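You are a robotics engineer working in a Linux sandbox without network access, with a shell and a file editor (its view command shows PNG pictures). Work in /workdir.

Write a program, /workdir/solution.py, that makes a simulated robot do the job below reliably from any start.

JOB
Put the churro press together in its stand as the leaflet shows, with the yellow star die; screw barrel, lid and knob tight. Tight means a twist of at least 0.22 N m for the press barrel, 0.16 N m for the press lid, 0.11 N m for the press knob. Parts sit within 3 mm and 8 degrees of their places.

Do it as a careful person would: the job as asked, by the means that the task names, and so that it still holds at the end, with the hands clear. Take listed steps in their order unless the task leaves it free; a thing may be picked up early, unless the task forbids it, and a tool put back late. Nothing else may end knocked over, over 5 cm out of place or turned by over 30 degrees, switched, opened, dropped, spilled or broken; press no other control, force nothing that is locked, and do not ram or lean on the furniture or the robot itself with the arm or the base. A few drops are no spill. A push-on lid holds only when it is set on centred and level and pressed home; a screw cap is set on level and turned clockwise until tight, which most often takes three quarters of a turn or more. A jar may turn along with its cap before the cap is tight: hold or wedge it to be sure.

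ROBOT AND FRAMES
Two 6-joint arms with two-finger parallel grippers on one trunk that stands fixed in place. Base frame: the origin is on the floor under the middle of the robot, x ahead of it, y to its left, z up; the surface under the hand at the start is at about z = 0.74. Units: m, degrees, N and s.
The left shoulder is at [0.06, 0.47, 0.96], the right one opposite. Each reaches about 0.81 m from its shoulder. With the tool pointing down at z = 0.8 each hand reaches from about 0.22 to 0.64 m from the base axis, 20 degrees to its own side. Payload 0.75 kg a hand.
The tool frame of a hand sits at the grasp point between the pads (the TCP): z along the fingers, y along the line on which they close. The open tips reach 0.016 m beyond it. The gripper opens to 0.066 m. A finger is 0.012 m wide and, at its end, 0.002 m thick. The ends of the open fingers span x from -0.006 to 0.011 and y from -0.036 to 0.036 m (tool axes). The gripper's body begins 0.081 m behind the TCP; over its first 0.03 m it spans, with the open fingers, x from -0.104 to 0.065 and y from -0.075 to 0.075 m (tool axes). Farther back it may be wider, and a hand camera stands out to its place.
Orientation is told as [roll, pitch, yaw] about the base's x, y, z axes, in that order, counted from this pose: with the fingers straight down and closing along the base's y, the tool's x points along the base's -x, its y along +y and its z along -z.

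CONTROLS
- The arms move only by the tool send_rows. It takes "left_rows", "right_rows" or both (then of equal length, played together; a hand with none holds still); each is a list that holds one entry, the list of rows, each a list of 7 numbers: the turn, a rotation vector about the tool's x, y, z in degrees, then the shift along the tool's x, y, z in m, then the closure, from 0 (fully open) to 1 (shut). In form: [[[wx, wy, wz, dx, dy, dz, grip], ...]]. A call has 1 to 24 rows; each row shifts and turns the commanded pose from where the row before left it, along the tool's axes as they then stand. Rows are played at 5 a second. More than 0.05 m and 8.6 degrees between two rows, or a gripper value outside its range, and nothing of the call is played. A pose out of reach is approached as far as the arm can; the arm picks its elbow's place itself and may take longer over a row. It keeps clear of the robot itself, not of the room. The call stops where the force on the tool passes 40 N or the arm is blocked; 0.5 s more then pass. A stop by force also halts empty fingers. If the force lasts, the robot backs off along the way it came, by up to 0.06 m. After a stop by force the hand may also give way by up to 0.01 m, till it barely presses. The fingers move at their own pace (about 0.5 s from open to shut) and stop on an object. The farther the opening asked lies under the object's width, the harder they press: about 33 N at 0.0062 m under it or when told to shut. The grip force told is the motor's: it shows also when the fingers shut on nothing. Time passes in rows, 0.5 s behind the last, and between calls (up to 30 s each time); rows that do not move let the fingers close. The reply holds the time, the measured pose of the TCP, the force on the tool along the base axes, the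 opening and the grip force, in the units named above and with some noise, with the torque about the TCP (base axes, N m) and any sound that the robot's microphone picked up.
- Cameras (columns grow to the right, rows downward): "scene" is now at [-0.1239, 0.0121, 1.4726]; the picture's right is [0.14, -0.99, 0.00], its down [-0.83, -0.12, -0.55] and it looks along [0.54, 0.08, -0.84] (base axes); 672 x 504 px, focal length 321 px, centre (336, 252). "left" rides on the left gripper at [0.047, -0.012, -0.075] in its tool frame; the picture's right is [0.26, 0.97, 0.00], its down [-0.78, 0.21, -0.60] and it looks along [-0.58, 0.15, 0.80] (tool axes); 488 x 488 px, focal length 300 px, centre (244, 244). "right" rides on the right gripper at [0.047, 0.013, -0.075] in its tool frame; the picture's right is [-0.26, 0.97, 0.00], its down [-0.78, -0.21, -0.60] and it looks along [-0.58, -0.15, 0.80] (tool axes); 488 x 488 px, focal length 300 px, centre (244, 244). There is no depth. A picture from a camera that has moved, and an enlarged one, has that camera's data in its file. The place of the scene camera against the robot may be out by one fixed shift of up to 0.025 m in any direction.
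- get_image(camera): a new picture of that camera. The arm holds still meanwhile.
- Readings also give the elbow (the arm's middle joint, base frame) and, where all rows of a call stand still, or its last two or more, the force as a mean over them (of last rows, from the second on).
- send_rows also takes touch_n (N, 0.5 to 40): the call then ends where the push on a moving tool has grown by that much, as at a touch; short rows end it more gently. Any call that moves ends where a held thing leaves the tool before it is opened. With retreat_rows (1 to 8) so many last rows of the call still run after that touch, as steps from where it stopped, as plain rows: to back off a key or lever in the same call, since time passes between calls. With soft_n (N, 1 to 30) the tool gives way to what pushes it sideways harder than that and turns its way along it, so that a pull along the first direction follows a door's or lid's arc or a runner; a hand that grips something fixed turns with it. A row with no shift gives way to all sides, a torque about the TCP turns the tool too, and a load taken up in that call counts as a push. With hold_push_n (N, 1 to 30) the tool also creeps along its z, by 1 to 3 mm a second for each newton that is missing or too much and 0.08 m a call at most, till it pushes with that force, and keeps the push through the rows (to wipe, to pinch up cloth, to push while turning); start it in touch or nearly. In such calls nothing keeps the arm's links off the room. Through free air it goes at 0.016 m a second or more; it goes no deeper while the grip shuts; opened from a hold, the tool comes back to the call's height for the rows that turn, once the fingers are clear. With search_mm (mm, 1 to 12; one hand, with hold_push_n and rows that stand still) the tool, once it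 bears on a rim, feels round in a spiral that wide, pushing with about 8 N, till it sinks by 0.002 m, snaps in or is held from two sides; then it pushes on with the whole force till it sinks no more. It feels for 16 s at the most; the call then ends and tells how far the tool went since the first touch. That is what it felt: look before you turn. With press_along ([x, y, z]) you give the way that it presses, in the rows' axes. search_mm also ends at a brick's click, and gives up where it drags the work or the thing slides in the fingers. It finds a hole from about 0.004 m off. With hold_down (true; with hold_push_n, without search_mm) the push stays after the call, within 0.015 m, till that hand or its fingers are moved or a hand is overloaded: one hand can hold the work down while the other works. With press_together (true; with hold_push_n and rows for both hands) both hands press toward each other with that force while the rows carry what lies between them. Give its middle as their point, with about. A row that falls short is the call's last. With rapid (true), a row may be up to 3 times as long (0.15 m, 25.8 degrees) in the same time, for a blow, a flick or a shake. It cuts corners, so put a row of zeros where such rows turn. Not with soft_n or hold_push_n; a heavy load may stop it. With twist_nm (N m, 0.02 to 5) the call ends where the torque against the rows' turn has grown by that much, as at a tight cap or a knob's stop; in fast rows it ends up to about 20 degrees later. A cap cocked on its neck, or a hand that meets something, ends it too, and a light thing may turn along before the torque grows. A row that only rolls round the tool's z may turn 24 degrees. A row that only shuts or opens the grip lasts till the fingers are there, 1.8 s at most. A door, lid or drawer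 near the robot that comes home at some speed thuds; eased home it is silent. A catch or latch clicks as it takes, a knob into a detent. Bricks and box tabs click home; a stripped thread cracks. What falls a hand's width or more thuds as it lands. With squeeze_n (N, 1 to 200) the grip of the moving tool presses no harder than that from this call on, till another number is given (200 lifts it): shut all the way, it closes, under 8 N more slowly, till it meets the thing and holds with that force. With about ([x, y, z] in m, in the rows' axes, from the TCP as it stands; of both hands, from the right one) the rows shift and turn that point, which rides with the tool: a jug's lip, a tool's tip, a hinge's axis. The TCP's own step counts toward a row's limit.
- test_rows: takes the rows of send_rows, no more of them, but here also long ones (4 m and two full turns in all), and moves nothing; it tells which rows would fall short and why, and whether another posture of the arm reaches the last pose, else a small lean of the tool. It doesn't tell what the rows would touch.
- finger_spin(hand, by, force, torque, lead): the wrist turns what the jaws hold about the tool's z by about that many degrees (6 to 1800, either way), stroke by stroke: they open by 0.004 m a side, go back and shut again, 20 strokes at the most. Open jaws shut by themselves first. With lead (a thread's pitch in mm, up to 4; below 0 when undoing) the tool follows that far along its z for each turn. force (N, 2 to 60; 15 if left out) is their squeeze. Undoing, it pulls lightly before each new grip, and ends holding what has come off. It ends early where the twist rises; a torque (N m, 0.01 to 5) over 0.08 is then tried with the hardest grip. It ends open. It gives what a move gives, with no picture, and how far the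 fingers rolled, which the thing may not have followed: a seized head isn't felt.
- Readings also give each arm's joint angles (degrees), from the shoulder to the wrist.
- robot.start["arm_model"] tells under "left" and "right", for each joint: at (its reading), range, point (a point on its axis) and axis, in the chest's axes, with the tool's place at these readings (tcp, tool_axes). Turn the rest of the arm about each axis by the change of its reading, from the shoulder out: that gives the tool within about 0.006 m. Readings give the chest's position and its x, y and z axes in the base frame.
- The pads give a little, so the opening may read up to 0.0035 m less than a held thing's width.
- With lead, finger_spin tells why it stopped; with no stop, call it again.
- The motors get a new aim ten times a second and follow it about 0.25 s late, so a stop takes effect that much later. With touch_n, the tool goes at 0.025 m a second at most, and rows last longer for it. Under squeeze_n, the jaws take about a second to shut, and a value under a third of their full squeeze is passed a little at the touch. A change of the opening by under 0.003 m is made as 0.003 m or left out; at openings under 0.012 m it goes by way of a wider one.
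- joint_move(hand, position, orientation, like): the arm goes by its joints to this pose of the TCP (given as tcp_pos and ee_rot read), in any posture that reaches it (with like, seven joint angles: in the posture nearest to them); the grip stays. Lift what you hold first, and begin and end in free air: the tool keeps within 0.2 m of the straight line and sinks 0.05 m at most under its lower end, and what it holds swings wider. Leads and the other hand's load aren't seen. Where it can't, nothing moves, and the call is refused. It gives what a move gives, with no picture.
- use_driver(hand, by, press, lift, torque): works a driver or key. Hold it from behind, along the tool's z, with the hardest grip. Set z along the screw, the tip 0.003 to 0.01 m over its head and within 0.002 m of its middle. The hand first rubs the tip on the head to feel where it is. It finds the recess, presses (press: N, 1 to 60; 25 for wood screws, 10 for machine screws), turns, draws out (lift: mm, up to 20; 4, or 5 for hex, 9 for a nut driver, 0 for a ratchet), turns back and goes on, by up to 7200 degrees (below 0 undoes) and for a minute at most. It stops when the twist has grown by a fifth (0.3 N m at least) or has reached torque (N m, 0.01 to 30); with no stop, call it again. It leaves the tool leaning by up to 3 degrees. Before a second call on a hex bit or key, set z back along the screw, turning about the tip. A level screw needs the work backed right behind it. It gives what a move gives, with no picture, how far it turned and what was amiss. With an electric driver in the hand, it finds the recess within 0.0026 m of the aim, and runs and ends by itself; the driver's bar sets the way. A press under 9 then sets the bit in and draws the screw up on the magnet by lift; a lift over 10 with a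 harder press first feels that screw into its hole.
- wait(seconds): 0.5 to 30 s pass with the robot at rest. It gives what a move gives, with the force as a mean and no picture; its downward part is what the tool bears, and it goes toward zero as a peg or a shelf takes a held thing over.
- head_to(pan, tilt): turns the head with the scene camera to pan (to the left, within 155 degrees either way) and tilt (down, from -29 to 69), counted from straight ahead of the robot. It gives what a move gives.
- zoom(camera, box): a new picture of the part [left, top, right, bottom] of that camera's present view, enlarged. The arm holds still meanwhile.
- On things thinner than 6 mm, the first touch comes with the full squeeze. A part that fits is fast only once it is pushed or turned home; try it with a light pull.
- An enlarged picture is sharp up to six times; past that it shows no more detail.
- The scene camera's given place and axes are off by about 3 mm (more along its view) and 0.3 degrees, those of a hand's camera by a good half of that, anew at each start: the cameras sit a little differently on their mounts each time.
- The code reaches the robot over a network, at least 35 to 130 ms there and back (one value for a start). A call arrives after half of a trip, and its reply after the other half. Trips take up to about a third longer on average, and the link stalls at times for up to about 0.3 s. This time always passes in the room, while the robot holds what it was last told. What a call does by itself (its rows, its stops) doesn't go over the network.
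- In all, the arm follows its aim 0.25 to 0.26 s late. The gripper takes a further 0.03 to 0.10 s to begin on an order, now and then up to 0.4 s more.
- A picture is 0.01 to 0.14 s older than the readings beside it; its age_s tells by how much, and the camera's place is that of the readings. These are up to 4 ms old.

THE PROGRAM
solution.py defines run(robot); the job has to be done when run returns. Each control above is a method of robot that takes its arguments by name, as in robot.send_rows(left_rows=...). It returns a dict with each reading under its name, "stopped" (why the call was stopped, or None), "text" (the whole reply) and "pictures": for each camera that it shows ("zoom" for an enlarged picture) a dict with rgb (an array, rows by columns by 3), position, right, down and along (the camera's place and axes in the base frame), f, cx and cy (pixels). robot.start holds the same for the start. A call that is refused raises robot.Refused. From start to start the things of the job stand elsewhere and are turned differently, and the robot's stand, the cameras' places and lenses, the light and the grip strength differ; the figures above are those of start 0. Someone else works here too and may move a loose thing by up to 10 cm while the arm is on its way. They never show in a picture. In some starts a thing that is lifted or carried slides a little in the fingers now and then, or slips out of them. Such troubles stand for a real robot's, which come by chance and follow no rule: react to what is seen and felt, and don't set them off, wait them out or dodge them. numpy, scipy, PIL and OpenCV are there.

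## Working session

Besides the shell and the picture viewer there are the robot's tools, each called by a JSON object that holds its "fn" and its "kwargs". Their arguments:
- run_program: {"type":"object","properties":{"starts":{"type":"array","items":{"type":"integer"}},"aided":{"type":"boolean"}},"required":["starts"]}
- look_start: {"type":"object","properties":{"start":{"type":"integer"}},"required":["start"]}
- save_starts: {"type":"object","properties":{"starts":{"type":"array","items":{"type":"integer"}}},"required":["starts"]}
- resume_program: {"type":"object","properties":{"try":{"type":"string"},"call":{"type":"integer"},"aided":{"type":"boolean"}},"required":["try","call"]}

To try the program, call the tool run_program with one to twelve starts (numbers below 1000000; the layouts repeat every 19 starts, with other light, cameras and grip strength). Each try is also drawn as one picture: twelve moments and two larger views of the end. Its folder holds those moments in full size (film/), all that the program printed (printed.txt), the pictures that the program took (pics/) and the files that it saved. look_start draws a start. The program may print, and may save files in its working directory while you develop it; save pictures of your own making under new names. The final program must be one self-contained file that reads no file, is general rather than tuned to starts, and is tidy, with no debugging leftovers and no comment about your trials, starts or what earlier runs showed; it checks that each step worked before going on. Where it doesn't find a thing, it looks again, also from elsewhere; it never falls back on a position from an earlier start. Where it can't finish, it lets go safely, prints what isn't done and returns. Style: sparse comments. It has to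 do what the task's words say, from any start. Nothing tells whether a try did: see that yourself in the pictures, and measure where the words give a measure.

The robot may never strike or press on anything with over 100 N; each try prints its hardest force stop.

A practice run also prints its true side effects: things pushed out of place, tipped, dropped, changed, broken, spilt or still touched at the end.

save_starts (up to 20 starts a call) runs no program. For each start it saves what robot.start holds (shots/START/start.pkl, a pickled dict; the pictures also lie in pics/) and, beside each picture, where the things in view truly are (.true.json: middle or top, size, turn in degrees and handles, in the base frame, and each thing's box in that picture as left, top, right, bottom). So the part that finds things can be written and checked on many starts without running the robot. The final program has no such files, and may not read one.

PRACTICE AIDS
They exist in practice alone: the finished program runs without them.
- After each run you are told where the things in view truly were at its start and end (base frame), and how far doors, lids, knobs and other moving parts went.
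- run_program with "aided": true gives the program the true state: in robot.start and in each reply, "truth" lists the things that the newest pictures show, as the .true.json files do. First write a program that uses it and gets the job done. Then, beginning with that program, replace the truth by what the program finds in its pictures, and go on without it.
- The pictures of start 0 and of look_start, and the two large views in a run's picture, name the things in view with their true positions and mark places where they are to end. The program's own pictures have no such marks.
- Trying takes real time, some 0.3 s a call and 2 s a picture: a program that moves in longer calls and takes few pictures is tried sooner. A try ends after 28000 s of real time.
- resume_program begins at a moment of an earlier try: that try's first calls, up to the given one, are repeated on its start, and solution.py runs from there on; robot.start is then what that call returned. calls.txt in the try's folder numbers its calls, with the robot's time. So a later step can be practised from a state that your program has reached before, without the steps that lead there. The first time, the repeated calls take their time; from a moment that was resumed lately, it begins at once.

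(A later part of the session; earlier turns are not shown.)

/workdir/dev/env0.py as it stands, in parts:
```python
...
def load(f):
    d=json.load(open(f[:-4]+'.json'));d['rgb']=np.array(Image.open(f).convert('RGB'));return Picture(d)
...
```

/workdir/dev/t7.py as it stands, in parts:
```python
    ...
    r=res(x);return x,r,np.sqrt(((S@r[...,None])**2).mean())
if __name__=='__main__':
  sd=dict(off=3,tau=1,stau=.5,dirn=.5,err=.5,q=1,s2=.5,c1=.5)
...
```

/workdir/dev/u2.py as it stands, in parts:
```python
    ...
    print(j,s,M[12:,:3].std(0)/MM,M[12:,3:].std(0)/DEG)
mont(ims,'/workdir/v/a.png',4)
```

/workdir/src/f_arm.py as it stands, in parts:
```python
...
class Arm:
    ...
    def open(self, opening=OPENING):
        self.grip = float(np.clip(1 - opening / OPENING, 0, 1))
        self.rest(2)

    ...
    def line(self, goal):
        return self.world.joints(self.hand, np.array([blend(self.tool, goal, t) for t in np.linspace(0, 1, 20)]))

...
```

```bash
cd /workdir && cat src/f_arm.py src/g_eyes.py
```

```text
# -------------------------------------------------------------------- arms

def friction(q):
    """How far each joint's aim may move either way before the joint follows."""
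    return DEG * np.array([0.15, 0.45 + 1.1 * norm(frames(q)[4, :2, 3]), 0.35, 0.12, 0.15, 0.15])


def lead(q, slack):
    """How far the aims lie ahead of the joints, by sag and by where each stands in its friction band."""
    return slack * friction(q) - DEG * np.array([0, 2.6 * norm(frames(q)[4, :2, 3]) - 0.2, 0.35, 0, 0, 0])


def polyline(corners):
    steps = [np.linspace(a, b, 2 + int(abs(b - a)[:5].max() / (1.5 * DEG) + abs(b - a)[5] / (8 * DEG)))[1:]
             for a, b in zip(corners, corners[1:])]
    return np.vstack([corners[0], *steps])


class Arm:
    def __init__(self, robot, world, hand):
        self.robot, self.world, self.hand = robot, world, hand
        self.reply, self.aim, self.grip = robot.start, self.q, 0.0
        self.slack, self.bias, self.lost = np.zeros(6), np.zeros(6), True
        self.home = joints(pose(DOWN, [0.24, 0.02 * SIDE[hand], 0.12]))
        self.random = np.random.default_rng(0)

    @property
    def q(self):
        return self.world.q[self.hand]

    @property
    def tool(self):
        return self.world.tool(self.hand)

    @property
    def opening(self):
        return self.world.opening[self.hand]

    @property
    def twist(self):
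        return float(np.dot(self.reply[self.hand + '_moment'], self.tool[:3, 2]))

    def call(self, control, **arguments):
        self.reply = getattr(self.robot, control)(**arguments)
        self.world.read(self.reply)
        return self.reply

    def play(self, aims, **options):
        """Sends aims for the joints as rows; tells whether all were played."""
        T = frames(np.vstack([self.aim, aims]))[:, -1]
        steps = [offset(A, B).round(9) for A, B in zip(T, T[1:])]
        rows = [np.r_[np.degrees(d[3:]), d[:3], self.grip].tolist() for d in steps]
        self.aim = aims[-1]
        for first in range(0, len(rows), 24):
            reply = self.call('send_rows', **{self.hand + '_rows': [rows[first:first + 24]]}, **options)
            if reply['stopped'] or 'out of reach' in reply['text']:
                note('STOP', self.hand, reply['stopped'], extra_text(reply))
                self.lose_aim()
                return False
        return True

    def lose_aim(self):
        self.aim, self.slack, self.lost = self.q + self.bias + lead(self.q, 0), np.zeros(6), True

    def regain_aim(self):
        """After a stop the robot's own aim is unknown; a move to a given pose sets it again."""
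        aim = self.q + lead(self.q, 0)
        T = SHOULDER[self.hand] @ frames(aim)[-1]
        angles = Rotation.from_matrix(T[:3, :3] @ DOWN).as_euler('xyz', degrees=True)
        try:
            self.call('joint_move', hand=self.hand, position=T[:3, 3].tolist(), orientation=angles.tolist(),
                      like=self.reply[self.hand + '_joint angles'])
        except self.robot.Refused as refusal:
            note('regain refused', refusal)
            return
        note('regained', np.degrees(self.q - aim))
        self.aim, self.slack, self.lost = aim, np.zeros(6), False

    def rest(self, rows=1, **options):
        self.play([self.aim] * rows, **options)

    def relax(self):
        """Takes back whatever push the arm has built up."""
        self.slack = self.slack / 2
        self.play([self.q + self.bias + lead(self.q, self.slack)])

    def open(self, opening=OPENING):
        self.grip = float(np.clip(1 - opening / OPENING, 0, 1))
        self.rest(2)

    def close(self, force):
        self.grip = 1.0
        self.rest(4, squeeze_n=force)

    def follow(self, path, pace=1.0, **options):
        T = frames(path)[:, -1]
        turn = np.arccos(np.clip(((T[1:, :3, :3] * T[:-1, :3, :3]).sum((1, 2)) - 1) / 2, -1, 1))
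        cost = np.max([norm(np.diff(T[:, :3, 3], axis=0)) / 0.034, turn / (7 * DEG),
                       abs(np.diff(path, axis=0)).max(1) / (9 * DEG)], 0)
        clock = np.r_[0, np.cumsum(cost + 1e-9)] / pace
        ticks = np.arange(1, math.ceil(clock[-1]) + 3)
        speed = np.minimum(np.minimum(ticks, ticks[::-1]), 3)
        path = np.stack([np.interp(np.cumsum(speed) / speed.sum() * clock[-1], clock, j) for j in path.T], 1)
        aims, extra = [], self.aim - self.q - lead(self.q, self.slack)
        for before, q in zip(np.vstack([self.q, path]), path):
            self.slack = np.clip(self.slack + np.clip(8 * (q - before) / friction(q), -0.9, 0.9), -1, 1)
            extra = extra * np.exp(-abs(q - before).max() / 0.5)
            aims.append(q + lead(q, self.slack) + extra)
        played = self.play(aims + aims[-1:], **options)
        note_lag(self)
        return played

    def clearance(self, q, skip=(), opening=None, load=None):
        """How near the arm, with what it holds or with load = (part, pose in hand), comes to anything."""
        world, other = self.world, OTHER[self.hand]
        balls, held = hand_balls(self.opening if opening is None else opening), world.held(self.hand)
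        if load or held:
            held, inside = load or (held, world.local(held))
            skin = apply(inside, SHAPES[held].skin())
            balls = np.vstack([balls, np.c_[skin, np.zeros(len(skin))]]) if held not in skip else balls
        centres, radii = arm_balls(world.links(self.hand, q), balls)
        theirs, sizes = arm_balls(world.links(other), hand_balls(world.opening[other]))
        few = (sizes > 0) | (np.arange(len(sizes)) % 7 == 0)
        apart = (cdist(centres.reshape(-1, 3), theirs[few]) - sizes[few]).min(1).reshape(centres.shape[:-1]) - radii
        return np.minimum(world.room(centres, radii, (*skip, held)), apart.min(-1))

    def route(self, goal, margin):
        """A path for the joints that keeps clear of everything."""
        def raised(q):
            T = self.world.tool(self.hand, q)
            lifted = [self.world.joints(self.hand, shifted(T, UP * z)) for z in (0.04, 0.09, 0.15, 0.22)]
            return [q, *np.clip(lifted, LOWEST, HIGHEST), np.r_[q[0], self.home[1:5], q[5]]]

        def length(corners):
            return norm(np.diff(corners, axis=0) * [1, 1, 0.8, 0.4, 0.4, 0.2]).sum()

        ends = np.array([self.q, goal])
        room, spots = self.clearance(ends), self.world.tool(self.hand, ends)[:, None, :3, 3]
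        ways = [[self.q, a, b, goal] for a in raised(self.q) for b in raised(goal)]
        for way in ways * 6:
            middle = (way[1] + way[2]) / 2 + self.random.normal(0, [0.3, 0.3, 0.3, 0.4, 0.4, 0.8])
            ways.append([*way[:2], np.clip(middle, LOWEST, HIGHEST), *way[2:]])
        for way in sorted(ways, key=lambda way: length(way) + 0.3 * len(way)):
            path = polyline(way)
            gone = norm(self.world.tool(self.hand, path)[:, :3, 3] - spots)
            if (self.clearance(path) > np.minimum((room[:, None] + 0.15 * gone).min(0) - 0.003, margin)).all():
                return path
        raise Trouble(f'the {self.hand} arm finds no clear way')

    def travel(self, goal, margin=0.02):
        if self.lost:
            self.regain_aim()
        if not self.follow(self.route(goal, margin), 0.8 if self.world.held(self.hand) else 1.0):
            raise Trouble(f'the {self.hand} arm was stopped on its way')
        self.bias = self.aim - self.q - lead(self.q, self.slack)
        note('  travel', self.hand, np.degrees(self.q).round(), 'miss', np.degrees(self.q - goal))

    def park(self):
        if abs(self.q - self.home).max() > 0.1:
            self.travel(self.home, 0.03)

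    def line(self, goal):
        return self.world.joints(self.hand, np.array([blend(self.tool, goal, t) for t in np.linspace(0, 1, 20)]))

    def glide(self, goal, speed=0.05, **options):
        return self.follow(self.line(goal), speed / 0.17, **options)

    def miss(self, goal, point):
        T = self.tool
        return np.r_[apply(goal, point) - apply(T, point), rotvec(goal[:3, :3] @ T[:3, :3].T)]

    def shift(self, d, **options):
        """Shifts the aim without turning it, which the arm follows most steadily."""
        q, aim = self.q, self.aim
        self.play([joints(shifted(frames(aim)[-1], d))], **options)
        moved = self.q - q
        slack = np.clip(self.slack + (self.aim - aim - moved) / friction(q), -1, 1)
        self.slack = np.where(abs(moved) > 0.05 * DEG, np.sign(moved), slack)

    def nudge(self, move, point):
        """Finds the shift of the aim that, for all the friction, moves a point of the tool by so much."""
        F = self.world.links(self.hand)
        extra = self.random.normal(0, MM, (3000, 3)) * self.random.uniform(0, 1, (3000, 1)) * [1.5, 1.5, 3]
        band = friction(self.q) * [0.75, 1, 0.8, 1, 1, 1]
        ahead = self.slack * band + (move + extra) @ np.linalg.inv(jacobian(F, F[-1, :3, 3]))[:, :3].T
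        gone = (ahead - np.clip(ahead, -band, band)) @ jacobian(F, apply(F[-1], point))[:3].T
        cost = norm((gone - move) * [1, 1, 0.5]) ** 2 + norm(extra * [0.13, 0.13, 0.06]) ** 2
        self.shift(move + extra[cost.argmin()])
        return gone[cost.argmin()]

    def approach(self, goal, point, height):
        """Comes down, well aligned, to a height over goal."""
        self.glide(shifted(goal, UP * (height + 0.008)), 0.04)
        self.glide(shifted(goal, UP * (height + 0.003)), 0.02)
        self.bias = self.aim - self.q - lead(self.q, self.slack)
        note('  approach', show(self.miss(goal, point)), 'bias', np.degrees(self.bias))

    def lower(self, goal, point, gate=0.0, step=1.5 * MM, push=5 * MM, within=0.35 * MM):
        """Sinks to goal in small steps, centred before it passes the gate, unless it comes to bear on something.

        Gives the way that is left."""
        pushed, waited = 0.0, 0
        for _ in range(90):
            miss = self.miss(goal, point)
            if miss[2] > -0.4 * MM or pushed > push:
                break
            down = min(step, -miss[2])
            if gate and -miss[2] > gate and norm(miss[:2]) > within * (1 + waited / 8):
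                down = np.clip((-miss[2] - gate - MM) / 3, 0, down)
                waited += down < 0.5 * MM
            meant = self.nudge(np.r_[miss[:2] * (0.8 if pushed < 2.5 * MM else 0), -down], point)[2]
            pushed = max(0.0, pushed - meant - 1.3 * max(self.miss(goal, point)[2] - miss[2], 0))
            note('    lower', show(self.miss(goal, point)), 'pushed %.1f' % (pushed / MM), self.slack[:3], self.reply[self.hand + '_wrist_force'])
        return -self.miss(goal, point)[2]

    def roll(self, angle, step=12 * DEG, sink=0.0, **options):
        """Turns the wrist clockwise, seen from behind, while the aim sinks."""
        T, rows = frames(self.aim)[-1], math.ceil(abs(angle) / step)
        share = np.arange(1, rows + 1) / rows
        self.slack[5] = np.sign(angle)
        return self.play([joints(shifted(T @ pose(rz(angle * t)), -UP * sink * t)) for t in share], **options)


# ----------------------------------------------------------------- looking

GOOD_FIT = {'stand': 0.6, 'ring': 0.6, 'die': 0.6, 'seal': 0.55, 'barrel': 0.55, 'piston': 0.5, 'lid': 0.55,
            'bar': 0.6, 'knob': 0.55}


class Eyes:
    def __init__(self, robot, world):
        self.robot, self.world = robot, world
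        self.focal = {camera: data['f'] for camera, data in robot.start['pictures'].items()}

    def face_table(self):
        self.robot.head_to(pan=5, tilt=52)
        self.robot.wait(seconds=0.5)
        data = self.robot.get_image(camera='scene')['pictures']['scene']
        R = Rotation.from_matrix(np.stack([data['right'], data['down'], data['along']], 1)).as_matrix()
        self.world.unknown('scene', pose(R, data['position']), covariance(12, 0.35))

    def picture(self, camera, points, margin):
        """A picture enlarged round points of the room; None where they are out of view."""
        P, frame, f = apply(inv(self.world.pose(camera)), points), FRAME[camera], self.focal[camera]
        P = P[P[:, 2] > 0.02]
        low = ((P[:, :2] - margin) / P[:, 2:] * f + frame / 2).min(0, initial=9e9).clip(0, frame)
        high = ((P[:, :2] + margin) / P[:, 2:] * f + frame / 2).max(0, initial=0).clip(0, frame)
        if (high - low).min() < 5:
            return None
        half = frame / 2 * np.clip(((high - low) / frame).max(), 1 / 6, 1)
        if half[0] > 0.45 * frame[0]:
            return Picture(self.robot.get_image(camera=camera)['pictures'][camera])
        middle = np.clip((low + high) / 2, half, frame - half)
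        box = np.r_[middle - half, middle + half].round(2).tolist()
        return Picture(self.robot.zoom(camera=camera, box=box)['pictures']['zoom'])

    def check(self, name, camera, reach=0.008):
        """Looks for a part within reach of where it should be, and learns from what it sees."""
        world, shape = self.world, SHAPES[name]
        T, cov = world.expect(camera, name)
        reach += 2 * np.sqrt(np.trace(cov[:3, :3]))
        picture = self.picture(camera, apply(world.pose(name), shape.skin()), reach)
        if picture is None:
            return False
        hidden, doubt = world.screen(camera, [name]), 2 * cov + covariance(1.5, 2)
        fit = picture.fit(shape, T, hidden, doubt)
        if fit.score < GOOD_FIT[name] + 0.2 or world.surprise(camera, name, fit) > 20:
            slid = picture.slide(shape, T, hidden, int(min(reach * picture.f / norm(T[:3, 3]), 200)))
            fit = max(fit, picture.fit(shape, slid, hidden, doubt + covariance(4, 5)), key=lambda fit: fit.score)
        note_fit(world, picture, camera, name, T, fit, hidden)
        if fit.score < GOOD_FIT[name] or fit.share < 0.2:
            return False
        if world.surprise(camera, name, fit) > 40:
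            holder = world.holder[name]
            seen = world.pose(camera) @ fit.T
            world.put(name, inv(world.tool(holder)) @ seen if holder else seen, 3, 3, holder)
        world.learn(camera, name, fit)
        return True

    def viewpoints(self, arm, point, count, tilt=40 * DEG, room=0.03):
        """Random postures from which the arm's camera looks at a point."""
        random, mount = arm.random, MOUNT[arm.hand]
        poses = []
        for _ in range(count):
            R = rot(np.r_[random.uniform(-tilt, tilt, 2), 0]) @ rz(random.uniform(-np.pi, np.pi)) @ DOWN
            ahead = unit(np.r_[random.uniform(-0.15, 0.15, 2), 1]) * random.uniform(0.17, 0.27)
            ray = rot([0, 0.3, 0]) @ mount[:3, :3] @ ahead
            poses.append(pose(R, point - R @ (mount[:3, 3] + ray)))
        q = self.world.joints(arm.hand, np.array(poses))
        q = q[leeway(q) > 0.05]
        return q[arm.clearance(q) > room] if len(q) else q

    def calibrate(self, arm, marks):
        """Looks at parts from the postures that tell most about how the arm differs from its readings."""
        world, floor = self.world, covariance(0.25, 0.25)
        views = [(name, q) for name in marks for q in self.viewpoints(arm, world.pose(name)[:3, 3], 150, room=0.045)[:40]]

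        def worth(view):
            cov = world.expect(arm.hand, *view)[1][:5, :5]
            return np.linalg.slogdet(np.eye(5) + np.linalg.solve(floor[:5, :5], cov))[1] - 0.4 * abs(view[1] - arm.q).max()

        seen = 0
        while views and seen < 10:
            name, q = views.pop(int(np.argmax([worth(view) for view in views])))
            arm.travel(q, 0.04)
            seen += self.check(name, arm.hand)
```

```bash
cd /workdir && cat dev/z_dev.py dev/x1.py dev/x2.py dev/build.py dev/lib.py dev/lay.py
```

```text
# ---- development aids
import os, pickle, json, time, sys, traceback
np.set_printoptions(precision=2, suppress=True, linewidth=200)
cv2.setNumThreads(1)
NAMES={'stand':'press stand','ring':'nozzle ring','die':'star die','seal':'sealing ring','barrel':'press barrel','piston':'press piston','lid':'press lid','bar':'handle bar','knob':'press knob'}
class DEV: n=0; clock=0; truth={}; log=None; shots=0
def note(*a):
    if DEV.log is None: DEV.log=open('log.txt','a')
    print('%4d %5.0f'%(DEV.n,DEV.clock),*a,file=DEV.log,flush=True)
def show(d): return '['+' '.join('%5.2f'%v for v in np.r_[d[:3]/MM,d[3:]/DEG])+']'
def where(T): return '(%.1f %.1f %.1f lean %.1f yaw %.0f)'%(*(T[:3,3]/MM),lean(T)/DEG,heading(T[:3,0])/DEG)
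def extra_text(r):
    return ' | '.join(l for l in r['text'].split('\n') if not l.startswith(('clock','left_','right_','chest','head pan')))
def overlay(picture,name,T,hidden,img=None,col=(0,255,255)):
    if img is None: img=picture.rgb.copy()
    for p in picture.outline(SHAPES[name],T,hidden)[1]: cv2.circle(img,tuple(np.round(p*16).astype(int).tolist()),12,col,-1,cv2.LINE_AA,4)
    return img
def save_img(tag,img):
    os.makedirs('fit',exist_ok=True);cv2.imwrite('fit/%04d_%s.jpg'%(DEV.n,tag),img[...,::-1],[1,88])
def note_fit(world,picture,camera,name,T,fit,hidden):
    C=world.pose(camera);A,B=C@T,C@fit.T
    d=np.r_[B[:3,3]-A[:3,3],rotvec(B[:3,:3]@A[:3,:3].T)]
    note('  see %-6s %-5s score %.2f share %.2f chi %5.1f'%(name,camera,fit.score,fit.share,world.surprise(camera,name,fit)),show(d),where(B))
    save_img(camera+'_'+name,overlay(picture,name,fit.T,hidden))
class Spy:
    def __init__(s,robot): s._r=robot;s.start=robot.start;s.Refused=robot.Refused;s.see(robot.start)
    def see(s,r):
        DEV.clock=r.get('clock',DEV.clock)
        for t in r.get('truth',[]) or []: DEV.truth[t['name']]=dict(t,n=DEV.n)
    def __getattr__(s,name):
        if name.startswith('_'): raise AttributeError(name)
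        def f(**k):
            DEV.n+=1;r=getattr(s._r,name)(**k);s.see(r)
            pickle.dump((DEV.n,name,k,{a:b for a,b in r.items() if a not in('pictures','truth')}),open('calls.pkl','ab'))
            x=extra_text(r) if 'clock' in r else ''
            if 'ound' in x or 'heard' in x: note('SOUND',x)
            return r
        return f
    def __reduce__(s): return (int,())
def truth(name):
    t=DEV.truth.get(NAMES.get(name,name))
    return t and 'TRUE %s @%d %s yaw %s tilt %s z %s'%(name,t['n'],t['centre'],t['yaw'],t['tilt'],t['foot_top_z'])
def true_pose(name):
    t=DEV.truth[NAMES.get(name,name)]
    return pose(rz(t['yaw']*DEG),[*t['centre'][:2],t['centre'][2]-t['size'][2]/2])
def start_number(): return int(os.getcwd().split('start')[-1].split('_')[0])
def truth_world(world):
    for t in json.load(open([f for f in __import__('glob').glob('/workdir/shots/%d/pics/*scene*.true.json'%(start_number()%19))][0]))['things']: DEV.truth.setdefault(t['name'],dict(t,n=0))
    for n in NAMES:
        if n=='stand': world.put(n,pose(true_pose(n)[:3,:3],[*true_pose(n)[:2,3],TABLE]),[5,5,.1],[.05,.05,2])
        else: world.put(n,true_pose(n),5,8 if n=='die' else 1)
    for n in('nozzle tray','barrel tray'): world.fixtures[n]=(Shape().solid(rectangle(260,200),0,5.5).solid(rectangle(260,200),0,18,rectangle(250,190)),true_pose(n))
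    T=true_pose('nozzle tray')
    for y in(-.08,.08): world.fixtures['die%f'%y]=(SHAPES['die'],shifted(T,[-.045,y,.009]))
    world.fixtures['platform']=(Shape().solid(rectangle(600,1400),0,105),pose(p=[-.13,0,TABLE]))
    L=Shape().solid(rectangle(200,900),0,310);L.zone=True
    world.fixtures['leaflet']=(L,pose(ry(.38),[T[0,3]+.16,T[1,3]-.28,TABLE])@pose(p=[.1,0,0]))
    L=Shape().solid(rectangle(280,280),0,85);L.zone=True
    world.fixtures['basket']=(L,pose(p=[T[0,3]+.26,T[1,3]+.245,TABLE]))
def load_calls(d):
    f=open(d+'/calls.pkl','rb');L=[]
    while 1:
        try: L.append(pickle.load(f))
        except EOFError: return L
def note_lag(a): pickle.dump((a.hand,a.q,a.aim,a.slack.copy(),a.lost,a.world.held(a.hand)),open('lag.pkl','ab'))
GR={'stand':(46,11.5,13.9,33),'ring':(18.5,10.8,51,0),'die':(15.6,13.9,40.8,0),'seal':(2.45,14.75,2.9,18.9),'barrel':(122,0,47.1,0),'piston':(160,0,10.6,0),'lid':(7,9,55.8,0),'bar':(8,6,21.8,0),'knob':(18.5,6,29.7,0)}
def yaws(name): return np.radians(np.arange(0,360,{'ring':60,'stand':60,'bar':180}.get(name,15)))
def grasp(name,psi,tilt=0):
    zg,c,w,off=GR[name]
    return pose(rz(psi+(np.pi/6 if name in('ring','stand') else 0)),UP*(zg+(6.5*abs(np.sin(tilt)) if name=='stand' else 0))*MM)@pose(ry(tilt)@DOWN,[0,off*MM,0])@pose(p=[0,0,-c*MM])
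def pick(eyes,arm,name,force=20):
    w=arm.world;op=min(OPENING,GR[name][2]*MM+.018);back=pose(p=[0,0,-.065 if name=='piston' else -.05])
    for attempt in range(4):
        T=w.pose(name);Gs=np.array([grasp(name,a) for a in yaws(name)]);q=w.joints(arm.hand,T@Gs);qh=w.joints(arm.hand,T@Gs@back)
        c=np.minimum(arm.clearance(q,[name],op),arm.clearance(qh,[name],OPENING)-.01)
        cost=abs(q[:,5])*.3-np.minimum(c,.008)*300+100*(np.minimum(leeway(q),leeway(qh))<0)
        i=cost.argmin();note('PICK',name,'clear %.1f'%(c[i]/MM),'leeway',leeway(q[i]),np.degrees(q[i]),truth(name))
        if cost[i]>50: raise Trouble('reach')
        arm.open();arm.travel(qh[i]);ok=eyes.check(name,arm.hand)
        if not ok: eyes.check(name,'scene',.1);w.put(name,true_pose(name),3,3);continue
        if norm(w.pose(name)[:3,3]-T[:3,3])<.008: break
    goal=w.pose(name)@Gs[i];tip=UP*GR[name][1]*MM
    arm.open(op);arm.approach(goal,tip,.007)
    arm.lower(goal,tip,.001,.002);arm.close(force)
    note('closed',name,arm.opening/MM,arm.reply[arm.hand+'_grip_force'],show(arm.miss(goal,tip)))
    w.put(name,inv(arm.tool)@w.pose(name),1,2,arm.hand)
    arm.glide(shifted(goal,UP*.04));eyes.check(name,arm.hand)
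    note('lifted',name,arm.opening/MM,'in hand',show(offset(inv(Gs[i]),w.local(name))),truth(name))
def hover(eyes,arm,name,z,q6=0):
    w=arm.world;S=w.pose('stand')
    Ds=np.array([pose(rz(a),UP*z) for a in yaws(name)]);q=w.joints(arm.hand,shifted(S,UP*.03)@Ds@inv(w.local(name)))
    i=(abs(q[:,5]-q6)+100*(leeway(q)<0)).argmin();note('HOVER',name,np.degrees(q[i]))
    arm.travel(q[i]);eyes.check('stand','scene');eyes.check(name,'scene');eyes.check('stand',arm.hand);eyes.check(name,arm.hand)
    L=w.local(name);R=Ds[i][:3,:3]
    at=lambda z:w.pose('stand')@pose(R,UP*z)@inv(L)
    arm.approach(at(z),L[:3,3],.007)
    return at,L[:3,3]
def release(eyes,arm,name,z,by=.01):
    w=arm.world;T=w.pose(name);arm.relax();arm.open(arm.opening+by)
    T[2,3]=TABLE+z;w.put(name,T,2,3)
    arm.glide(shifted(arm.tool,UP*(.06 if name=='piston' else .04)));arm.open();eyes.check(name,arm.hand)
    note('PLACED',name,show(offset(w.pose('stand'),w.pose(name))),truth(name),truth('stand'))
def setup(robot,hands):
    robot=Spy(robot);world=World();world.read(robot.start);arms={h:Arm(robot,world,h) for h in SIDE};eyes=Eyes(robot,world)
    truth_world(world)
    for a in arms.values(): a.park()
    eyes.face_table()
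    for n in NAMES: eyes.check(n,'scene')
    for h in hands:
        eyes.calibrate(arms[h],['stand','ring','die','seal','bar','lid']);arms[h].park()
        note('CAL',np.degrees(world.zeros(h)),show(world.x.reshape(-1,6)[world.slot[h,'base']]),show(world.x.reshape(-1,6)[world.slot[h]]),time.process_time())
    return robot,world,arms,eyes

def drag(eyes,arm,spot):
    w=arm.world;back=pose(p=[0,0,-.05]);op=.026
    for attempt in range(3):
        S=w.pose('stand');d=np.r_[spot-S[:2,3],0]
        opts=[(a,t,f) for a in yaws('stand') for t in np.radians(np.arange(-50,51,10)) for f in(0,np.pi)]
        Gs=np.array([grasp('stand',a,t)@pose(rz(f)) for a,t,f in opts]);Q=[w.joints(arm.hand,X) for X in(S@Gs,S@Gs@back,shifted(S,d)@Gs)]
        c=np.min([arm.clearance(q,['stand'],op) for q in Q],0)
        cost=np.array([abs(t) for a,t,f in opts])*2-np.minimum(c,.02)*200+100*(np.min([leeway(q) for q in Q],0)<0)-((S@Gs)[:,:3,3]-S[:3,3])@unit(d)*20+.1*abs(Q[0][:,5])
        i=cost.argmin();note('DRAG',cost[i],np.degrees(opts[i]),c[i],np.degrees(Q[0][i]))
        arm.open();arm.travel(Q[1][i])
        if not eyes.check('stand',arm.hand): eyes.check('stand','scene');w.put('stand',true_pose('stand'),3,1);continue
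        break
    goal=w.pose('stand')@Gs[i];arm.open(op);arm.glide(shifted(goal,UP*.03));arm.approach(goal,UP*.012,.012);arm.lower(goal,UP*.012,step=.003);arm.close(60)
    note('closed',arm.opening,arm.reply[arm.hand+'_grip_force'])
    A=frames(arm.aim)[-1];n=int(norm(d)/.01)
    for k in range(1,n+4):
        arm.play([joints(shifted(A,d*(k-j)/n+UP*.006)) for j in(.75,.5,.25,0)])
        note('  drag',k,show(arm.miss(shifted(goal,d*k/n),UP*.012)),arm.reply[arm.hand+'_wrist_force'],arm.opening)
        if (arm.tool[:3,3]-goal[:3,3])@unit(d)>norm(d)-.004: break
    arm.relax();T=levelled(arm.tool@inv(Gs[i]));T[2,3]=TABLE;w.put('stand',T,[5,5,.1],[.05,.05,8]);arm.open(op);arm.glide(shifted(arm.tool,UP*.05));arm.open()
    ok=eyes.check('stand',arm.hand);note('DRAGGED',where(w.pose('stand')),truth('stand'))
    if not ok: w.put('stand',true_pose('stand'),3,1)
def screw(eyes,arm,name,at,p,torque,pitch=2*MM):
    total=0;w=arm.world
    for stroke in range(4):
        while arm.q[5]<150*DEG:
            arm.roll(10*DEG,5*DEG,pitch/36);total+=10
            note('  screw',total,'twist %.2f'%arm.twist,'lag6 %.2f'%((arm.aim-arm.q)[5]/DEG),show(arm.miss(at,p)),arm.reply[arm.hand+'_wrist_force'],arm.opening)
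            if abs(arm.twist)>torque: break
            if total%90==0: eyes.check(name,'scene');note(truth(name),truth('stand'),truth('piston'),truth('bar'))
        eyes.check(name,arm.hand);note(truth(name),truth('stand'))
        if abs(arm.twist)>torque: return
        arm.relax();arm.open(min(OPENING,arm.opening+.012));arm.roll(-280*DEG,20*DEG);arm.close(60)
def run(robot):
    try:
        robot,world,arms,eyes=setup(robot,['left','right']);a=arms['right']
        drag(eyes,a,np.array([.27,-.03]));a.park();a=arms['left']
        pick(eyes,a,'ring');at,p=hover(eyes,a,'ring',.0506);note('left',a.lower(at(.037),p,.0146)/MM);release(eyes,a,'ring',.0398)
        pick(eyes,a,'die');at,p=hover(eyes,a,'die',.0636-.0097);note('left',a.lower(at(.0636-.0135+.0005),p,.0045)/MM);release(eyes,a,'die',.033)
        pick(eyes,a,'seal',8);at,p=hover(eyes,a,'seal',.0636);note('left',a.lower(at(.0636-.0012),p,.002)/MM);release(eyes,a,'seal',.0518)
        a.park();a=arms['right']
        pick(eyes,a,'barrel',60);at,p=hover(eyes,a,'barrel',.0636,-2);note('left',a.lower(at(.050),p,.0146)/MM)
        screw(eyes,a,'barrel',at(.050),p,.4);release(eyes,a,'barrel',.055)
        pickle.dump((DEV.n,world,arms,eyes),open('barrel.pkl','wb'))
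        pick(eyes,a,'piston',60);at,p=hover(eyes,a,'piston',.185);note('left',a.lower(at(.170),p,.016)/MM);a.glide(at(.12),.03);a.glide(at(.065),.03);note('left',a.lower(at(.045),p,.012)/MM);release(eyes,a,'piston',.052)
        pickle.dump((DEV.n,world,arms,eyes),open('piston.pkl','wb'))
        pick(eyes,a,'lid',60);at,p=hover(eyes,a,'lid',.24,-2);note('left',a.lower(at(.165),p,.075,.003)/MM)
        screw(eyes,a,'lid',at(.165),p,.3);release(eyes,a,'lid',.174)
        pickle.dump((DEV.n,world,arms,eyes),open('lid.pkl','wb'))
        pick(eyes,a,'bar',30);at,p=hover(eyes,a,'bar',.248);note('left',a.lower(at(.215),p,.034,.002)/MM);release(eyes,a,'bar',.223)
        pickle.dump((DEV.n,world,arms,eyes),open('bar.pkl','wb'))
        pick(eyes,a,'knob',60);at,p=hover(eyes,a,'knob',.248,-2);note('left',a.lower(at(.23),p,.019)/MM)
        screw(eyes,a,'knob',at(.23),p,.22);release(eyes,a,'knob',.238)
    except Exception: note(traceback.format_exc());print(traceback.format_exc())
import sys,glob,re
src=''.join(open(f).read() for f in sorted(glob.glob('/workdir/src/*.py')))
if sys.argv[1]=='final':
    out='\n'.join(l for l in src.split('\n') if not re.match(r'\s*note(_\w+)?\(',l))
    out=out.replace(' as refusal:',':').rstrip('\n')+'\n'
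else:
    out="import os\nos.environ['OPENBLAS_NUM_THREADS']='1'\n"+src+open('/workdir/dev/z_dev.py').read()+''.join(open('/workdir/dev/'+f).read() for f in sys.argv[1:])
compile(out,'solution.py','exec')
open('/workdir/solution.py','w').write(out);print(len(out.split('\n')),'lines')
import glob,sys,os
sys.path.insert(0,'/workdir/dev')
from mont import mont
for f in sorted(glob.glob('/workdir/src/*.py'))+['/workdir/dev/z_dev.py']: exec(compile(open(f).read(),f,'exec'))
DEV.log=sys.stdout
import json,pickle
names=['press stand','nozzle ring','star die','sealing ring','press barrel','press piston','press lid','handle bar','press knob','nozzle tray','barrel tray','churro press leaflet','flat die','round die']
D={}
for s in range(19):
    T={}
    for c in ['left','right','scene']:
        for t in json.load(open(f'shots/{s}/pics/000_{c}.true.json'))['things']: T[t['name']]=t
    D[s]=T
for n in names:
    print(n, set(tuple(D[s][n]['size']) for s in D if n in D[s]))
    print('  '+' | '.join(f"{s}:{D[s][n]['centre'][0]:.3f},{D[s][n]['centre'][1]:.3f},{D[s][n]['centre'][2]:.3f} y{D[s][n]['yaw']:.0f}"+(f" T{D[s][n]['tilt']}" if D[s][n]['tilt'] else '') if n in D[s] else f'{s}:--' for s in D))
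print(set(n for s in D for n in D[s])-set(names))
for s in range(19):
    p=pickle.load(open(f'shots/{s}/start.pkl','rb'))
    print(s,p['left_tcp_pos'],p['right_tcp_pos'],p['head pan, tilt'],p['pictures']['scene']['position'],p['pictures']['scene']['f'],p['pictures']['left']['f'],p['chest position'])
```

```bash
cd /workdir && python3 dev/lay.py | cut -c1-1100 | head -32; cat dev/x3.py; ls runs/014_start3 runs/005_start1 runs/005_start1/pics
```

```text
press stand {(0.14, 0.14, 0.051)}
  0:0.506,0.087,0.765 y68 | 1:0.458,0.028,0.765 y-96 | 2:0.484,-0.013,0.765 y-95 | 3:0.329,-0.011,0.765 y-3 | 4:0.377,0.080,0.765 y-173 | 5:0.373,0.210,0.765 y-86 | 6:0.519,0.055,0.765 y96 | 7:0.294,0.042,0.765 y-76 | 8:0.535,0.040,0.765 y75 | 9:0.411,0.098,0.765 y86 | 10:0.341,0.147,0.765 y-69 | 11:0.577,0.028,0.765 y80 | 12:0.430,-0.002,0.765 y-179 | 13:0.481,0.143,0.765 y177 | 14:0.474,-0.012,0.765 y92 | 15:0.504,0.001,0.765 y-81 | 16:0.460,0.046,0.765 y-88 | 17:0.524,0.131,0.765 y180 | 18:0.367,0.139,0.765 y-20
nozzle ring {(0.051, 0.059, 0.024)}
  0:0.483,0.270,0.758 y-90 | 1:0.472,0.235,0.758 y-54 | 2:0.475,0.133,0.758 y82 | 3:0.452,0.164,0.758 y47 | 4:0.503,0.302,0.758 y176 | 5:0.370,0.362,0.758 y158 | 6:0.475,0.249,0.758 y8 | 7:0.383,0.220,0.758 y-90 | 8:0.487,0.246,0.758 y-166 | 9:0.472,0.307,0.758 y-13 | 10:0.383,0.320,0.758 y-90 | 11:0.533,0.220,0.758 y-90 | 12:0.504,0.170,0.758 y177 | 13:0.454,0.318,0.758 y14 | 14:0.426,0.169,0.758 y-91 | 15:0.494,0.212,0.758 y95 | 16:0.476,0.254,0.758 y-1 | 17:0.534,0.341,0.758 y-135 | 18:0.419,0.360,0.758 y-162
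star die {(0.041, 0.041, 0.018)}
  0:0.496,0.436,0.759 y73 T42 | 1:0.305,0.298,0.749 y177 | 2:0.311,0.270,0.749 y45 | 3:0.343,0.230,0.758 y-90 | 4:0.310,0.349,0.749 y72 | 5:0.355,0.535,0.755 y-2 | 6:0.325,0.312,0.750 y151 T8 | 7:0.254,0.284,0.755 y-82 | 8:0.366,0.279,0.756 y28 T8 | 9:0.372,0.346,0.756 y134 T9 | 10:0.293,0.380,0.758 y-90 | 11:0.375,0.299,0.750 y126 T8 | 12:0.418,0.237,0.756 y114 T9 | 13:0.259,0.412,0.749 y-107 | 14:0.404,0.343,0.755 y-2 | 15:0.385,0.230,0.758 y-90 | 16:0.322,0.311,0.750 y-53 T7 | 17:0.443,0.380,0.758 y-90 | 18:0.343,0.380,0.758 y-90
sealing ring {(0.041, 0.041, 0.004)}
  0:0.483,0.380,0.756 y-90 | 1:0.483,0.330,0.756 y-90 | 2:0.483,0.280,0.756 y-90 | 3:0.433,0.280,0.756 y-90 | 4:0.483,0.380,0.756 y-90 | 5:0.383,0.480,0.756 y-90 | 6:0.483,0.330,0.756 y-90 | 7:0.383,0.330,0.756 y-90 | 8:0.483,0.330,0.756 y-90 | 9:0.483,0.380,0.756 y-90 | 10:0.383,0.430,0.756 y-90 | 11:0.533,0.330,0.756 y-90 | 12:0.533,0.280,0.756 y-90 | 13:0.433,0.430,0.756 y-90 | 14:0.428,0.279,0.756 y-91 | 15:0.475,0.279,0.756 y-90 | 16:0.482,0.326,0.756 y-90 | 17:0.533,0.430,0.756 y-90 | 18:0.433,0.430,0.756 y-90
press barrel {(0.047, 0.047, 0.13)}
  0:0.488,-0.065,0.811 y-90 | 1:0.491,-0.102,0.811 y19 | 2:0.445,-0.160,0.811 y-32 | 3:0.444,-0.146,0.811 y-69 | 4:0.491,-0.061,0.811 y-90 | 5:0.339,0.041,0.811 y171 | 6:0.491,-0.113,0.811 y-93 | 7:0.402,-0.172,0.768 y79 T89 | 8:0.454,-0.103,0.811 y20 | 9:0.453,-0.061,0.768 y-114 T90 | 10:0.317,-0.009,0.768 y172 T89 | 11:0.560,-0.107,0.811 y-117 | 12:0.538,-0.165,0.811 y-90 | 13:0.443,-0.051,0.811 y-90 | 14:0.443,-0.181,0.811 y83 | 15:0.469,-0.173,0.768 y-148 T89 | 16:0.491,-0.170,0.768 y95 T89 | 17:0.559,-0.001,0.811 y14 | 18:0.431,0.002,0.811 y-146
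press piston {(0.034, 0.034, 0.196)}
  0:0.445,-0.316,0.838 y-177 | 1:0.557,-0.294,0.838 y165 | 2:0.530,-0.418,0.838 y57 | 3:0.424,-0.428,0.838 y-12 | 4:0.520,-0.327,0.838 y138 | 5:0.386,-0.075,0.844 y-23 | 6:0.505,-0.371,0.838 y-98 | 7:0.217,-0.378,0.838 y-133 | 8:0.410,-0.347,0.838 y90 | 9:0.363,-0.307,0.838 y71 | 10:0.208,-0.120,0.838 y-11 | 11:0.581,-0.374,0.838 y49 | 12:0.535,-0.262,0.844 y-174 | 13:0.321,-0.193,0.844 y56 | 14:0.269,-0.294,0.838 y43 | 15:0.510,-0.423,0.838 y179 | 16:0.517,-0.383,0.838 y-6 | 17:0.400,-0.286,0.838 y18 | 18:0.507,-0.199,0.838 y-159
press lid {(0.056, 0.056, 0.022)}
  0:0.483,-0.150,0.757 y-90 | 1:0.499,-0.204,0.757 y58 | 2:0.421,-0.437,0.751 y103 | 3:0.292,-0.417,0.751 y98 | 4:0.487,-0.146,0.757 y-90 | 5:0.397,-0.224,0.751 y56 | 6:0.467,-0.216,0.757 y-22 | 7:0.424,-0.384,0.751 y105 | 8:0.514,-0.366,0.751 y-124 | 9:0.476,-0.170,0.757 y-132 | 10:0.383,-0.100,0.757 y-90 | 11:0.510,-0.233,0.757 y108 | 12:0.553,-0.408,0.751 y26 | 13:0.401,-0.176,0.757 y103 | 14:0.454,-0.273,0.757 y-171 | 15:0.371,-0.432,0.751 y-16 | 16:0.412,-0.386,0.751 y-123 | 17:0.535,-0.117,0.757 y25 | 18:0.466,-0.284,0.751 y160
handle bar {(0.12, 0.022, 0.016)}
  0:0.388,-0.110,0.754 y-90 | 1:0.403,-0.188,0.754 y61 | 2:0.388,-0.210,0.754 y-90 | 3:0.338,-0.210,0.754 y-90 | 4:0.383,-0.084,0.754 y107 | 5:0.288,-0.010,0.754 y-90 | 6:0.388,-0.152,0.754 y-93 | 7:0.288,-0.160,0.754 y-90 | 8:0.388,-0.160,0.754 y-90 | 9:0.386,-0.118,0.754 y-87 | 10:0.226,0.018,0.748 y-89 | 11:0.438,-0.160,0.754 y-90 | 12:0.438,-0.210,0.754 y-90 | 13:0.341,-0.070,0.754 y-90 | 14:0.338,-0.210,0.754 y-90 | 15:0.388,-0.210,0.754 y-90 | 16:0.402,-0.166,0.754 y50 | 17:0.438,-0.060,0.754 y-90 | 18:0.338,-0.060,0.754 y-90
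press knob {(0.03, 0.03, 0.027)}
  0:0.551,-0.167,0.753 y-34 | 1:0.330,-0.340,0.753 y135 | 2:0.327,-0.320,0.753 y85 | 3:0.479,-0.425,0.753 y-166 | 4:0.347,-0.331,0.753 y36 | 5:0.264,-0.157,0.759 y-132 | 6:0.427,-0.382,0.753 y-90 | 7:0.227,-0.297,0.753 y-85 | 8:0.304,-0.247,0.753 y160 | 9:0.445,-0.292,0.753 y40 | 10:0.420,-0.216,0.759 y155 | 11:0.362,-0.275,0.753 y-176 | 12:0.410,-0.318,0.759 y151 | 13:0.256,-0.174,0.753 y-53 | 14:0.359,-0.416,0.753 y118 | 15:0.278,-0.313,0.753 y152 | 16:0.494,-0.248,0.759 y-110 | 17:0.322,-0.234,0.753 y66 | 18:0.305,-0.174,0.759 y-26
nozzle tray {(0.26, 0.2, 0.018)}
  0:0.438,0.330,0.749 y-90 | 1:0.438,0.280,0.749 y-90 | 2:0.438,0.230,0.749 y-90 | 3:0.388,0.230,0.749 y-90 | 4:0.438,0.330,0.749 y-90 | 5:0.338,0.430,0.749 y-90 | 6:0.438,0.280,0.749 y-90 | 7:0.338,0.280,0.749 y-90 | 8:0.438,0.280,0.749 y-90 | 9:0.438,0.330,0.749 y-90 | 10:0.338,0.380,0.749 y-90 | 11:0.488,0.280,0.749 y-90 | 12:0.488,0.230,0.749 y-90 | 13:0.388,0.380,0.749 y-90 | 14:0.382,0.229,0.749 y-91 | 15:0.430,0.229,0.749 y-90 | 16:0.437,0.276,0.749 y-90 | 17:0.488,0.380,0.749 y-90 | 18:0.388,0.380,0.749 y-90
barrel tray {(0.26, 0.2, 0.018)}
  0:0.438,-0.150,0.749 y-90 | 1:0.438,-0.200,0.749 y-90 | 2:0.438,-0.250,0.749 y-90 | 3:0.388,-0.250,0.749 y-90 | 4:0.442,-0.146,0.749 y-90 | 5:0.338,-0.050,0.749 y-90 | 6:0.436,-0.195,0.749 y-93 | 7:0.338,-0.200,0.749 y-90 | 8:0.438,-0.200,0.749 y-90 | 9:0.438,-0.150,0.749 y-90 | 10:0.338,-0.100,0.749 y-90 | 11:0.488,-0.200,0.749 y-90 | 12:0.488,-0.250,0.749 y-90 | 13:0.393,-0.136,0.749 y-90 | 14:0.388,-0.250,0.749 y-90 | 15:0.438,-0.250,0.749 y-90 | 16:0.438,-0.200,0.749 y-90 | 17:0.488,-0.100,0.749 y-90 | 18:0.388,-0.100,0.749 y-90
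churro press leaflet {(0.42, 0.193, 0.265)}
  0:0.732,0.056,0.873 y-95 | 1:-- | 2:-- | 3:0.687,-0.044,0.873 y-93 | 4:-- | 5:0.635,0.152,0.873 y-94 | 6:0.732,0.040,0.873 y-86 | 7:0.637,0.028,0.873 y-92 | 8:-- | 9:0.732,-0.038,0.873 y-87 | 10:0.638,0.140,0.873 y-90 | 11:-- | 12:-- | 13:0.682,0.106,0.873 y-87 | 14:-- | 15:-- | 16:-- | 17:-- | 18:0.687,0.090,0.873 y-100
flat die {(0.041, 0.041, 0.018)}
  0:0.393,0.250,0.758 y-90 | 1:0.393,0.200,0.758 y-90 | 2:0.393,0.150,0.758 y-90 | 3:0.343,0.150,0.758 y-90 | 4:0.393,0.250,0.758 y-90 | 5:0.293,0.350,0.758 y-90 | 6:0.393,0.200,0.758 y-90 | 7:0.293,0.200,0.758 y-90 | 8:0.393,0.200,0.758 y-90 | 9:0.393,0.250,0.758 y-90 | 10:0.293,0.300,0.758 y-90 | 11:0.443,0.200,0.758 y-90 | 12:0.443,0.150,0.758 y-90 | 13:0.343,0.300,0.758 y-90 | 14:0.336,0.150,0.758 y-91 | 15:0.384,0.150,0.758 y-90 | 16:0.393,0.196,0.758 y-90 | 17:0.443,0.300,0.758 y-90 | 18:0.343,0.300,0.758 y-90
round die {(0.041, 0.041, 0.018)}
  0:0.393,0.410,0.758 y-90 | 1:0.393,0.360,0.758 y-90 | 2:0.393,0.310,0.758 y-90 | 3:0.343,0.310,0.758 y-90 | 4:-- | 5:0.293,0.510,0.758 y-90 | 6:0.393,0.360,0.758 y-90 | 7:0.293,0.360,0.758 y-90 | 8:0.393,0.360,0.758 y-90 | 9:0.393,0.410,0.758 y-90 | 10:0.293,0.460,0.758 y-90 | 11:0.443,0.360,0.758 y-90 | 12:0.443,0.310,0.758 y-90 | 13:0.343,0.460,0.758 y-90 | 14:0.338,0.310,0.758 y-91 | 15:0.385,0.310,0.758 y-90 | 16:0.392,0.356,0.758 y-90 | 17:0.443,0.460,0.758 y-90 | 18:0.343,0.460,0.758 y-90
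{'white wash basket', 'yellow t-shirt'}
0 [0.3615, 0.2102, 0.9968] [0.3235, -0.1442, 1.0092] [8.2, 56.7] [-0.1239  0.0121  1.4726] 320.9 300.1 [-0.0, -0.0, 0.9599]
1 [0.2799, 0.0783, 1.0784] [0.4231, -0.2863, 1.0452] [3.6, 52.4] [-0.1171  0.0057  1.4792] 297.0 300.1 [-0.0001, 0.0, 0.9601]
2 [0.284, 0.0615, 1.0481] [0.3671, -0.2809, 1.061] [1.9, 62.1] [-0.1312  0.0025  1.4651] 278.3 300.1 [0.0001, 0.0, 0.9599]
def run(robot):
    robot=Spy(robot);world=World();world.read(robot.start);arms={h:Arm(robot,world,h) for h in SIDE};truth_world(world)
    for a in arms.values(): a.lost=True;a.park()
    a=arms['left'];s=start_number();out=[]
    q0=np.radians({10:[-50,15,98,0,66,0],18:[-20,5,138,0,36,0],5:[-45,22,62,0,96,0]}[s])
    def rec(tag,T):
        out.append((tag,a.aim.copy(),a.q.copy(),a.miss(T,np.zeros(3)),DEV.clock))
    e6=np.eye(6)[5]*DEG
    for m in range(6):
        T0=world.tool('left',q0);a.travel(world.joints('left',shifted(T0,UP*.03)));a.glide(T0);lag=a.aim-a.q;T0=a.tool
        for k in range(36):
            T=shifted(T0,-UP*.001*max(0,k-9));t=world.joints('left',T)+lag
            if m==0: a.play([t])
            if m==1: a.play([t+1.2*e6,t])
            if m==2: a.play([t+5*e6,t])
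            if m==3: a.play([t,t,t,t])
            if m==4: a.play([t+1.2*e6,t-1.2*e6,t+1.2*e6,t])
            if m==5:
                W=SHOULDER['left']@frames(t)[-1]
                try: a.call('joint_move',hand='left',position=W[:3,3].tolist(),orientation=Rotation.from_matrix(W[:3,:3]@DOWN).as_euler('xyz',degrees=True).tolist(),like=np.insert(np.degrees(t)*[-1,1,1,-1,1,-1],2,0).tolist());a.aim=t
                except robot.Refused as e: note(e)
            rec(m,T)
    pickle.dump(out,open('out.pkl','wb'))
runs/005_start1:
calls.txt
film
film.png
log.pkl
pics
printed.txt
solution.py

runs/005_start1/pics:
000_left.json
000_left.png
000_right.json
000_right.png
000_scene.json
000_scene.png
005_scene.json
005_scene.png
006_zoom.json
006_zoom.png
007_zoom.json
007_zoom.png
008_zoom.json
008_zoom.png
009_zoom.json
009_zoom.png
010_zoom.json
010_zoom.png
011_zoom.json
011_zoom.png
012_zoom.json
012_zoom.png
013_zoom.json
013_zoom.png
014_zoom.json
014_zoom.png
016_zoom.json
016_zoom.png
019_zoom.json
019_zoom.png
021_zoom.json
021_zoom.png
024_zoom.json
024_zoom.png
026_zoom.json
026_zoom.png
029_zoom.json
029_zoom.png
031_zoom.json
031_zoom.png
034_zoom.json
034_zoom.png
036_zoom.json
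036_zoom.png
039_zoom.json
039_zoom.png
041_zoom.json
041_zoom.png
044_zoom.json
044_zoom.png
046_zoom.json
046_zoom.png
049_zoom.json
049_zoom.png
051_zoom.json
051_zoom.png
054_zoom.json
054_zoom.png
056_zoom.json
056_zoom.png
059_zoom.json
059_zoom.png
061_zoom.json
061_zoom.png
064_zoom.json
064_zoom.png
066_zoom.json
066_zoom.png
068_zoom.json
068_zoom.png
071_zoom.json
071_zoom.png
073_zoom.json
073_zoom.png
076_zoom.json
076_zoom.png
079_zoom.json
079_zoom.png
081_zoom.json
081_zoom.png
084_zoom.json
084_zoom.png
086_zoom.json
086_zoom.png
088_zoom.json
088_zoom.png
091_zoom.json
091_zoom.png
093_zoom.json
093_zoom.png
096_zoom.json
096_zoom.png
098_zoom.json
098_zoom.png
101_zoom.json
101_zoom.png
103_zoom.json
103_zoom.png
108_zoom.json
108_zoom.png
110_zoom.json
110_zoom.png
112_zoom.json
112_zoom.png
114_zoom.json
114_zoom.png
117_zoom.json
117_zoom.png
119_zoom.json
119_zoom.png
121_zoom.json
121_zoom.png
124_zoom.json
124_zoom.png
126_zoom.json
126_zoom.png
128_zoom.json
128_zoom.png
130_zoom.json
130_zoom.png
133_zoom.json
133_zoom.png
135_zoom.json
135_zoom.png
137_zoom.json
137_zoom.png
139_zoom.json
139_zoom.png
142_zoom.json
142_zoom.png
144_zoom.json
144_zoom.png
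146_zoom.json
146_zoom.png
148_zoom.json
148_zoom.png
150_zoom.json
150_zoom.png
153_zoom.json
153_zoom.png
155_zoom.json
155_zoom.png
157_zoom.json
157_zoom.png
160_zoom.json
160_zoom.png
162_zoom.json
162_zoom.png
164_zoom.json
164_zoom.png
166_zoom.json
166_zoom.png
169_zoom.json
169_zoom.png
171_zoom.json
171_zoom.png
173_zoom.json
173_zoom.png
176_zoom.json
176_zoom.png
178_zoom.json
178_zoom.png
180_zoom.json
180_zoom.png
182_zoom.json
182_zoom.png
185_zoom.json
185_zoom.png
187_zoom.json
187_zoom.png
193_scene.json
193_scene.png
195_right.json
195_right.png
196_left.json
196_left.png
197_zoom.json
197_zoom.png
199_right.json
199_right.png
200_left.json
200_left.png
201_zoom.json
201_zoom.png
203_right.json
203_right.png
204_left.json
204_left.png
205_zoom.json
205_zoom.png
207_left.json
207_left.png
208_zoom.json
208_zoom.png

runs/014_start3:
barrel.pkl
calls.pkl
calls.txt
film
film.png
fit
lag.pkl
log.txt
pics
printed.txt
solution.py
```

View /workdir/start0/pics/000_scene.png

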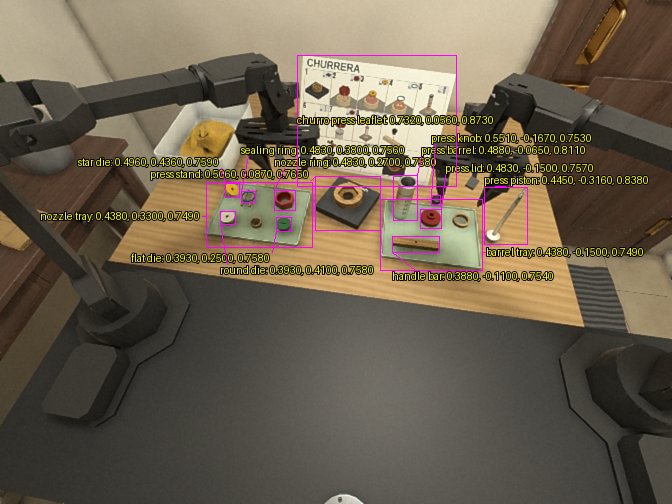

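```bash
cd /workdir && cat > dev/top.py <<'EOF'
import cv2,json,numpy as np,sys
def top(f,z=0.74,res=0.003):
    im=cv2.imread(f+'.png');c=json.load(open(f+'.json'))
    if 'position' not in c: print(c)
    X,Y=np.meshgrid(np.arange(0.95,0.1,-res),np.arange(0.85,-0.7,-res),indexing='ij')
    P=np.stack([X,Y,0*X+z],-1)-c['position']
    d=P@np.array(c['along']);u=c['cx']+c['f']*(P@np.array(c['right']))/d;v=c['cy']+c['f']*(P@np.array(c['down']))/d
    o=cv2.remap(im,(u-.5).astype('f'),(v-.5).astype('f'),cv2.INTER_CUBIC)
    for x in (0.2,0.3,0.4,0.5): cv2.line(o,(0,int((0.95-x)/res)),(25,int((0.95-x)/res)),(0,255,0),1)
    for y in np.arange(-0.6,0.81,0.1): cv2.line(o,(int((0.85-y)/res),o.shape[0]-(20 if abs(y)<.01 else 8)),(int((0.85-y)/res),o.shape[0]),(0,255,0),1)
    return o
if __name__=='__main__':
    L=[]
    for s in map(int,sys.argv[1:]):
        o=top(f'/workdir/shots/{s}/pics/000_scene');cv2.putText(o,str(s),(5,20),0,.7,(0,0,255),2);L.append(o)
    cv2.imwrite('/workdir/v/a.png',np.vstack([np.hstack(L[i:i+3]) for i in range(0,len(L),3)]))
EOF
cat shots/0/pics/000_scene.json; python3 dev/top.py 0 2 3 5 7 10 11 12 17
```

```text
{"position": [-0.1239, 0.0121, 1.4726], "right": [0.1432, -0.9897, 0.0], "down": [-0.8277, -0.1198, -0.5483], "along": [0.5426, 0.0785, -0.8363], "f": 320.9, "cx": 336.0, "cy": 252.0, "age_s": 0.042}
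```

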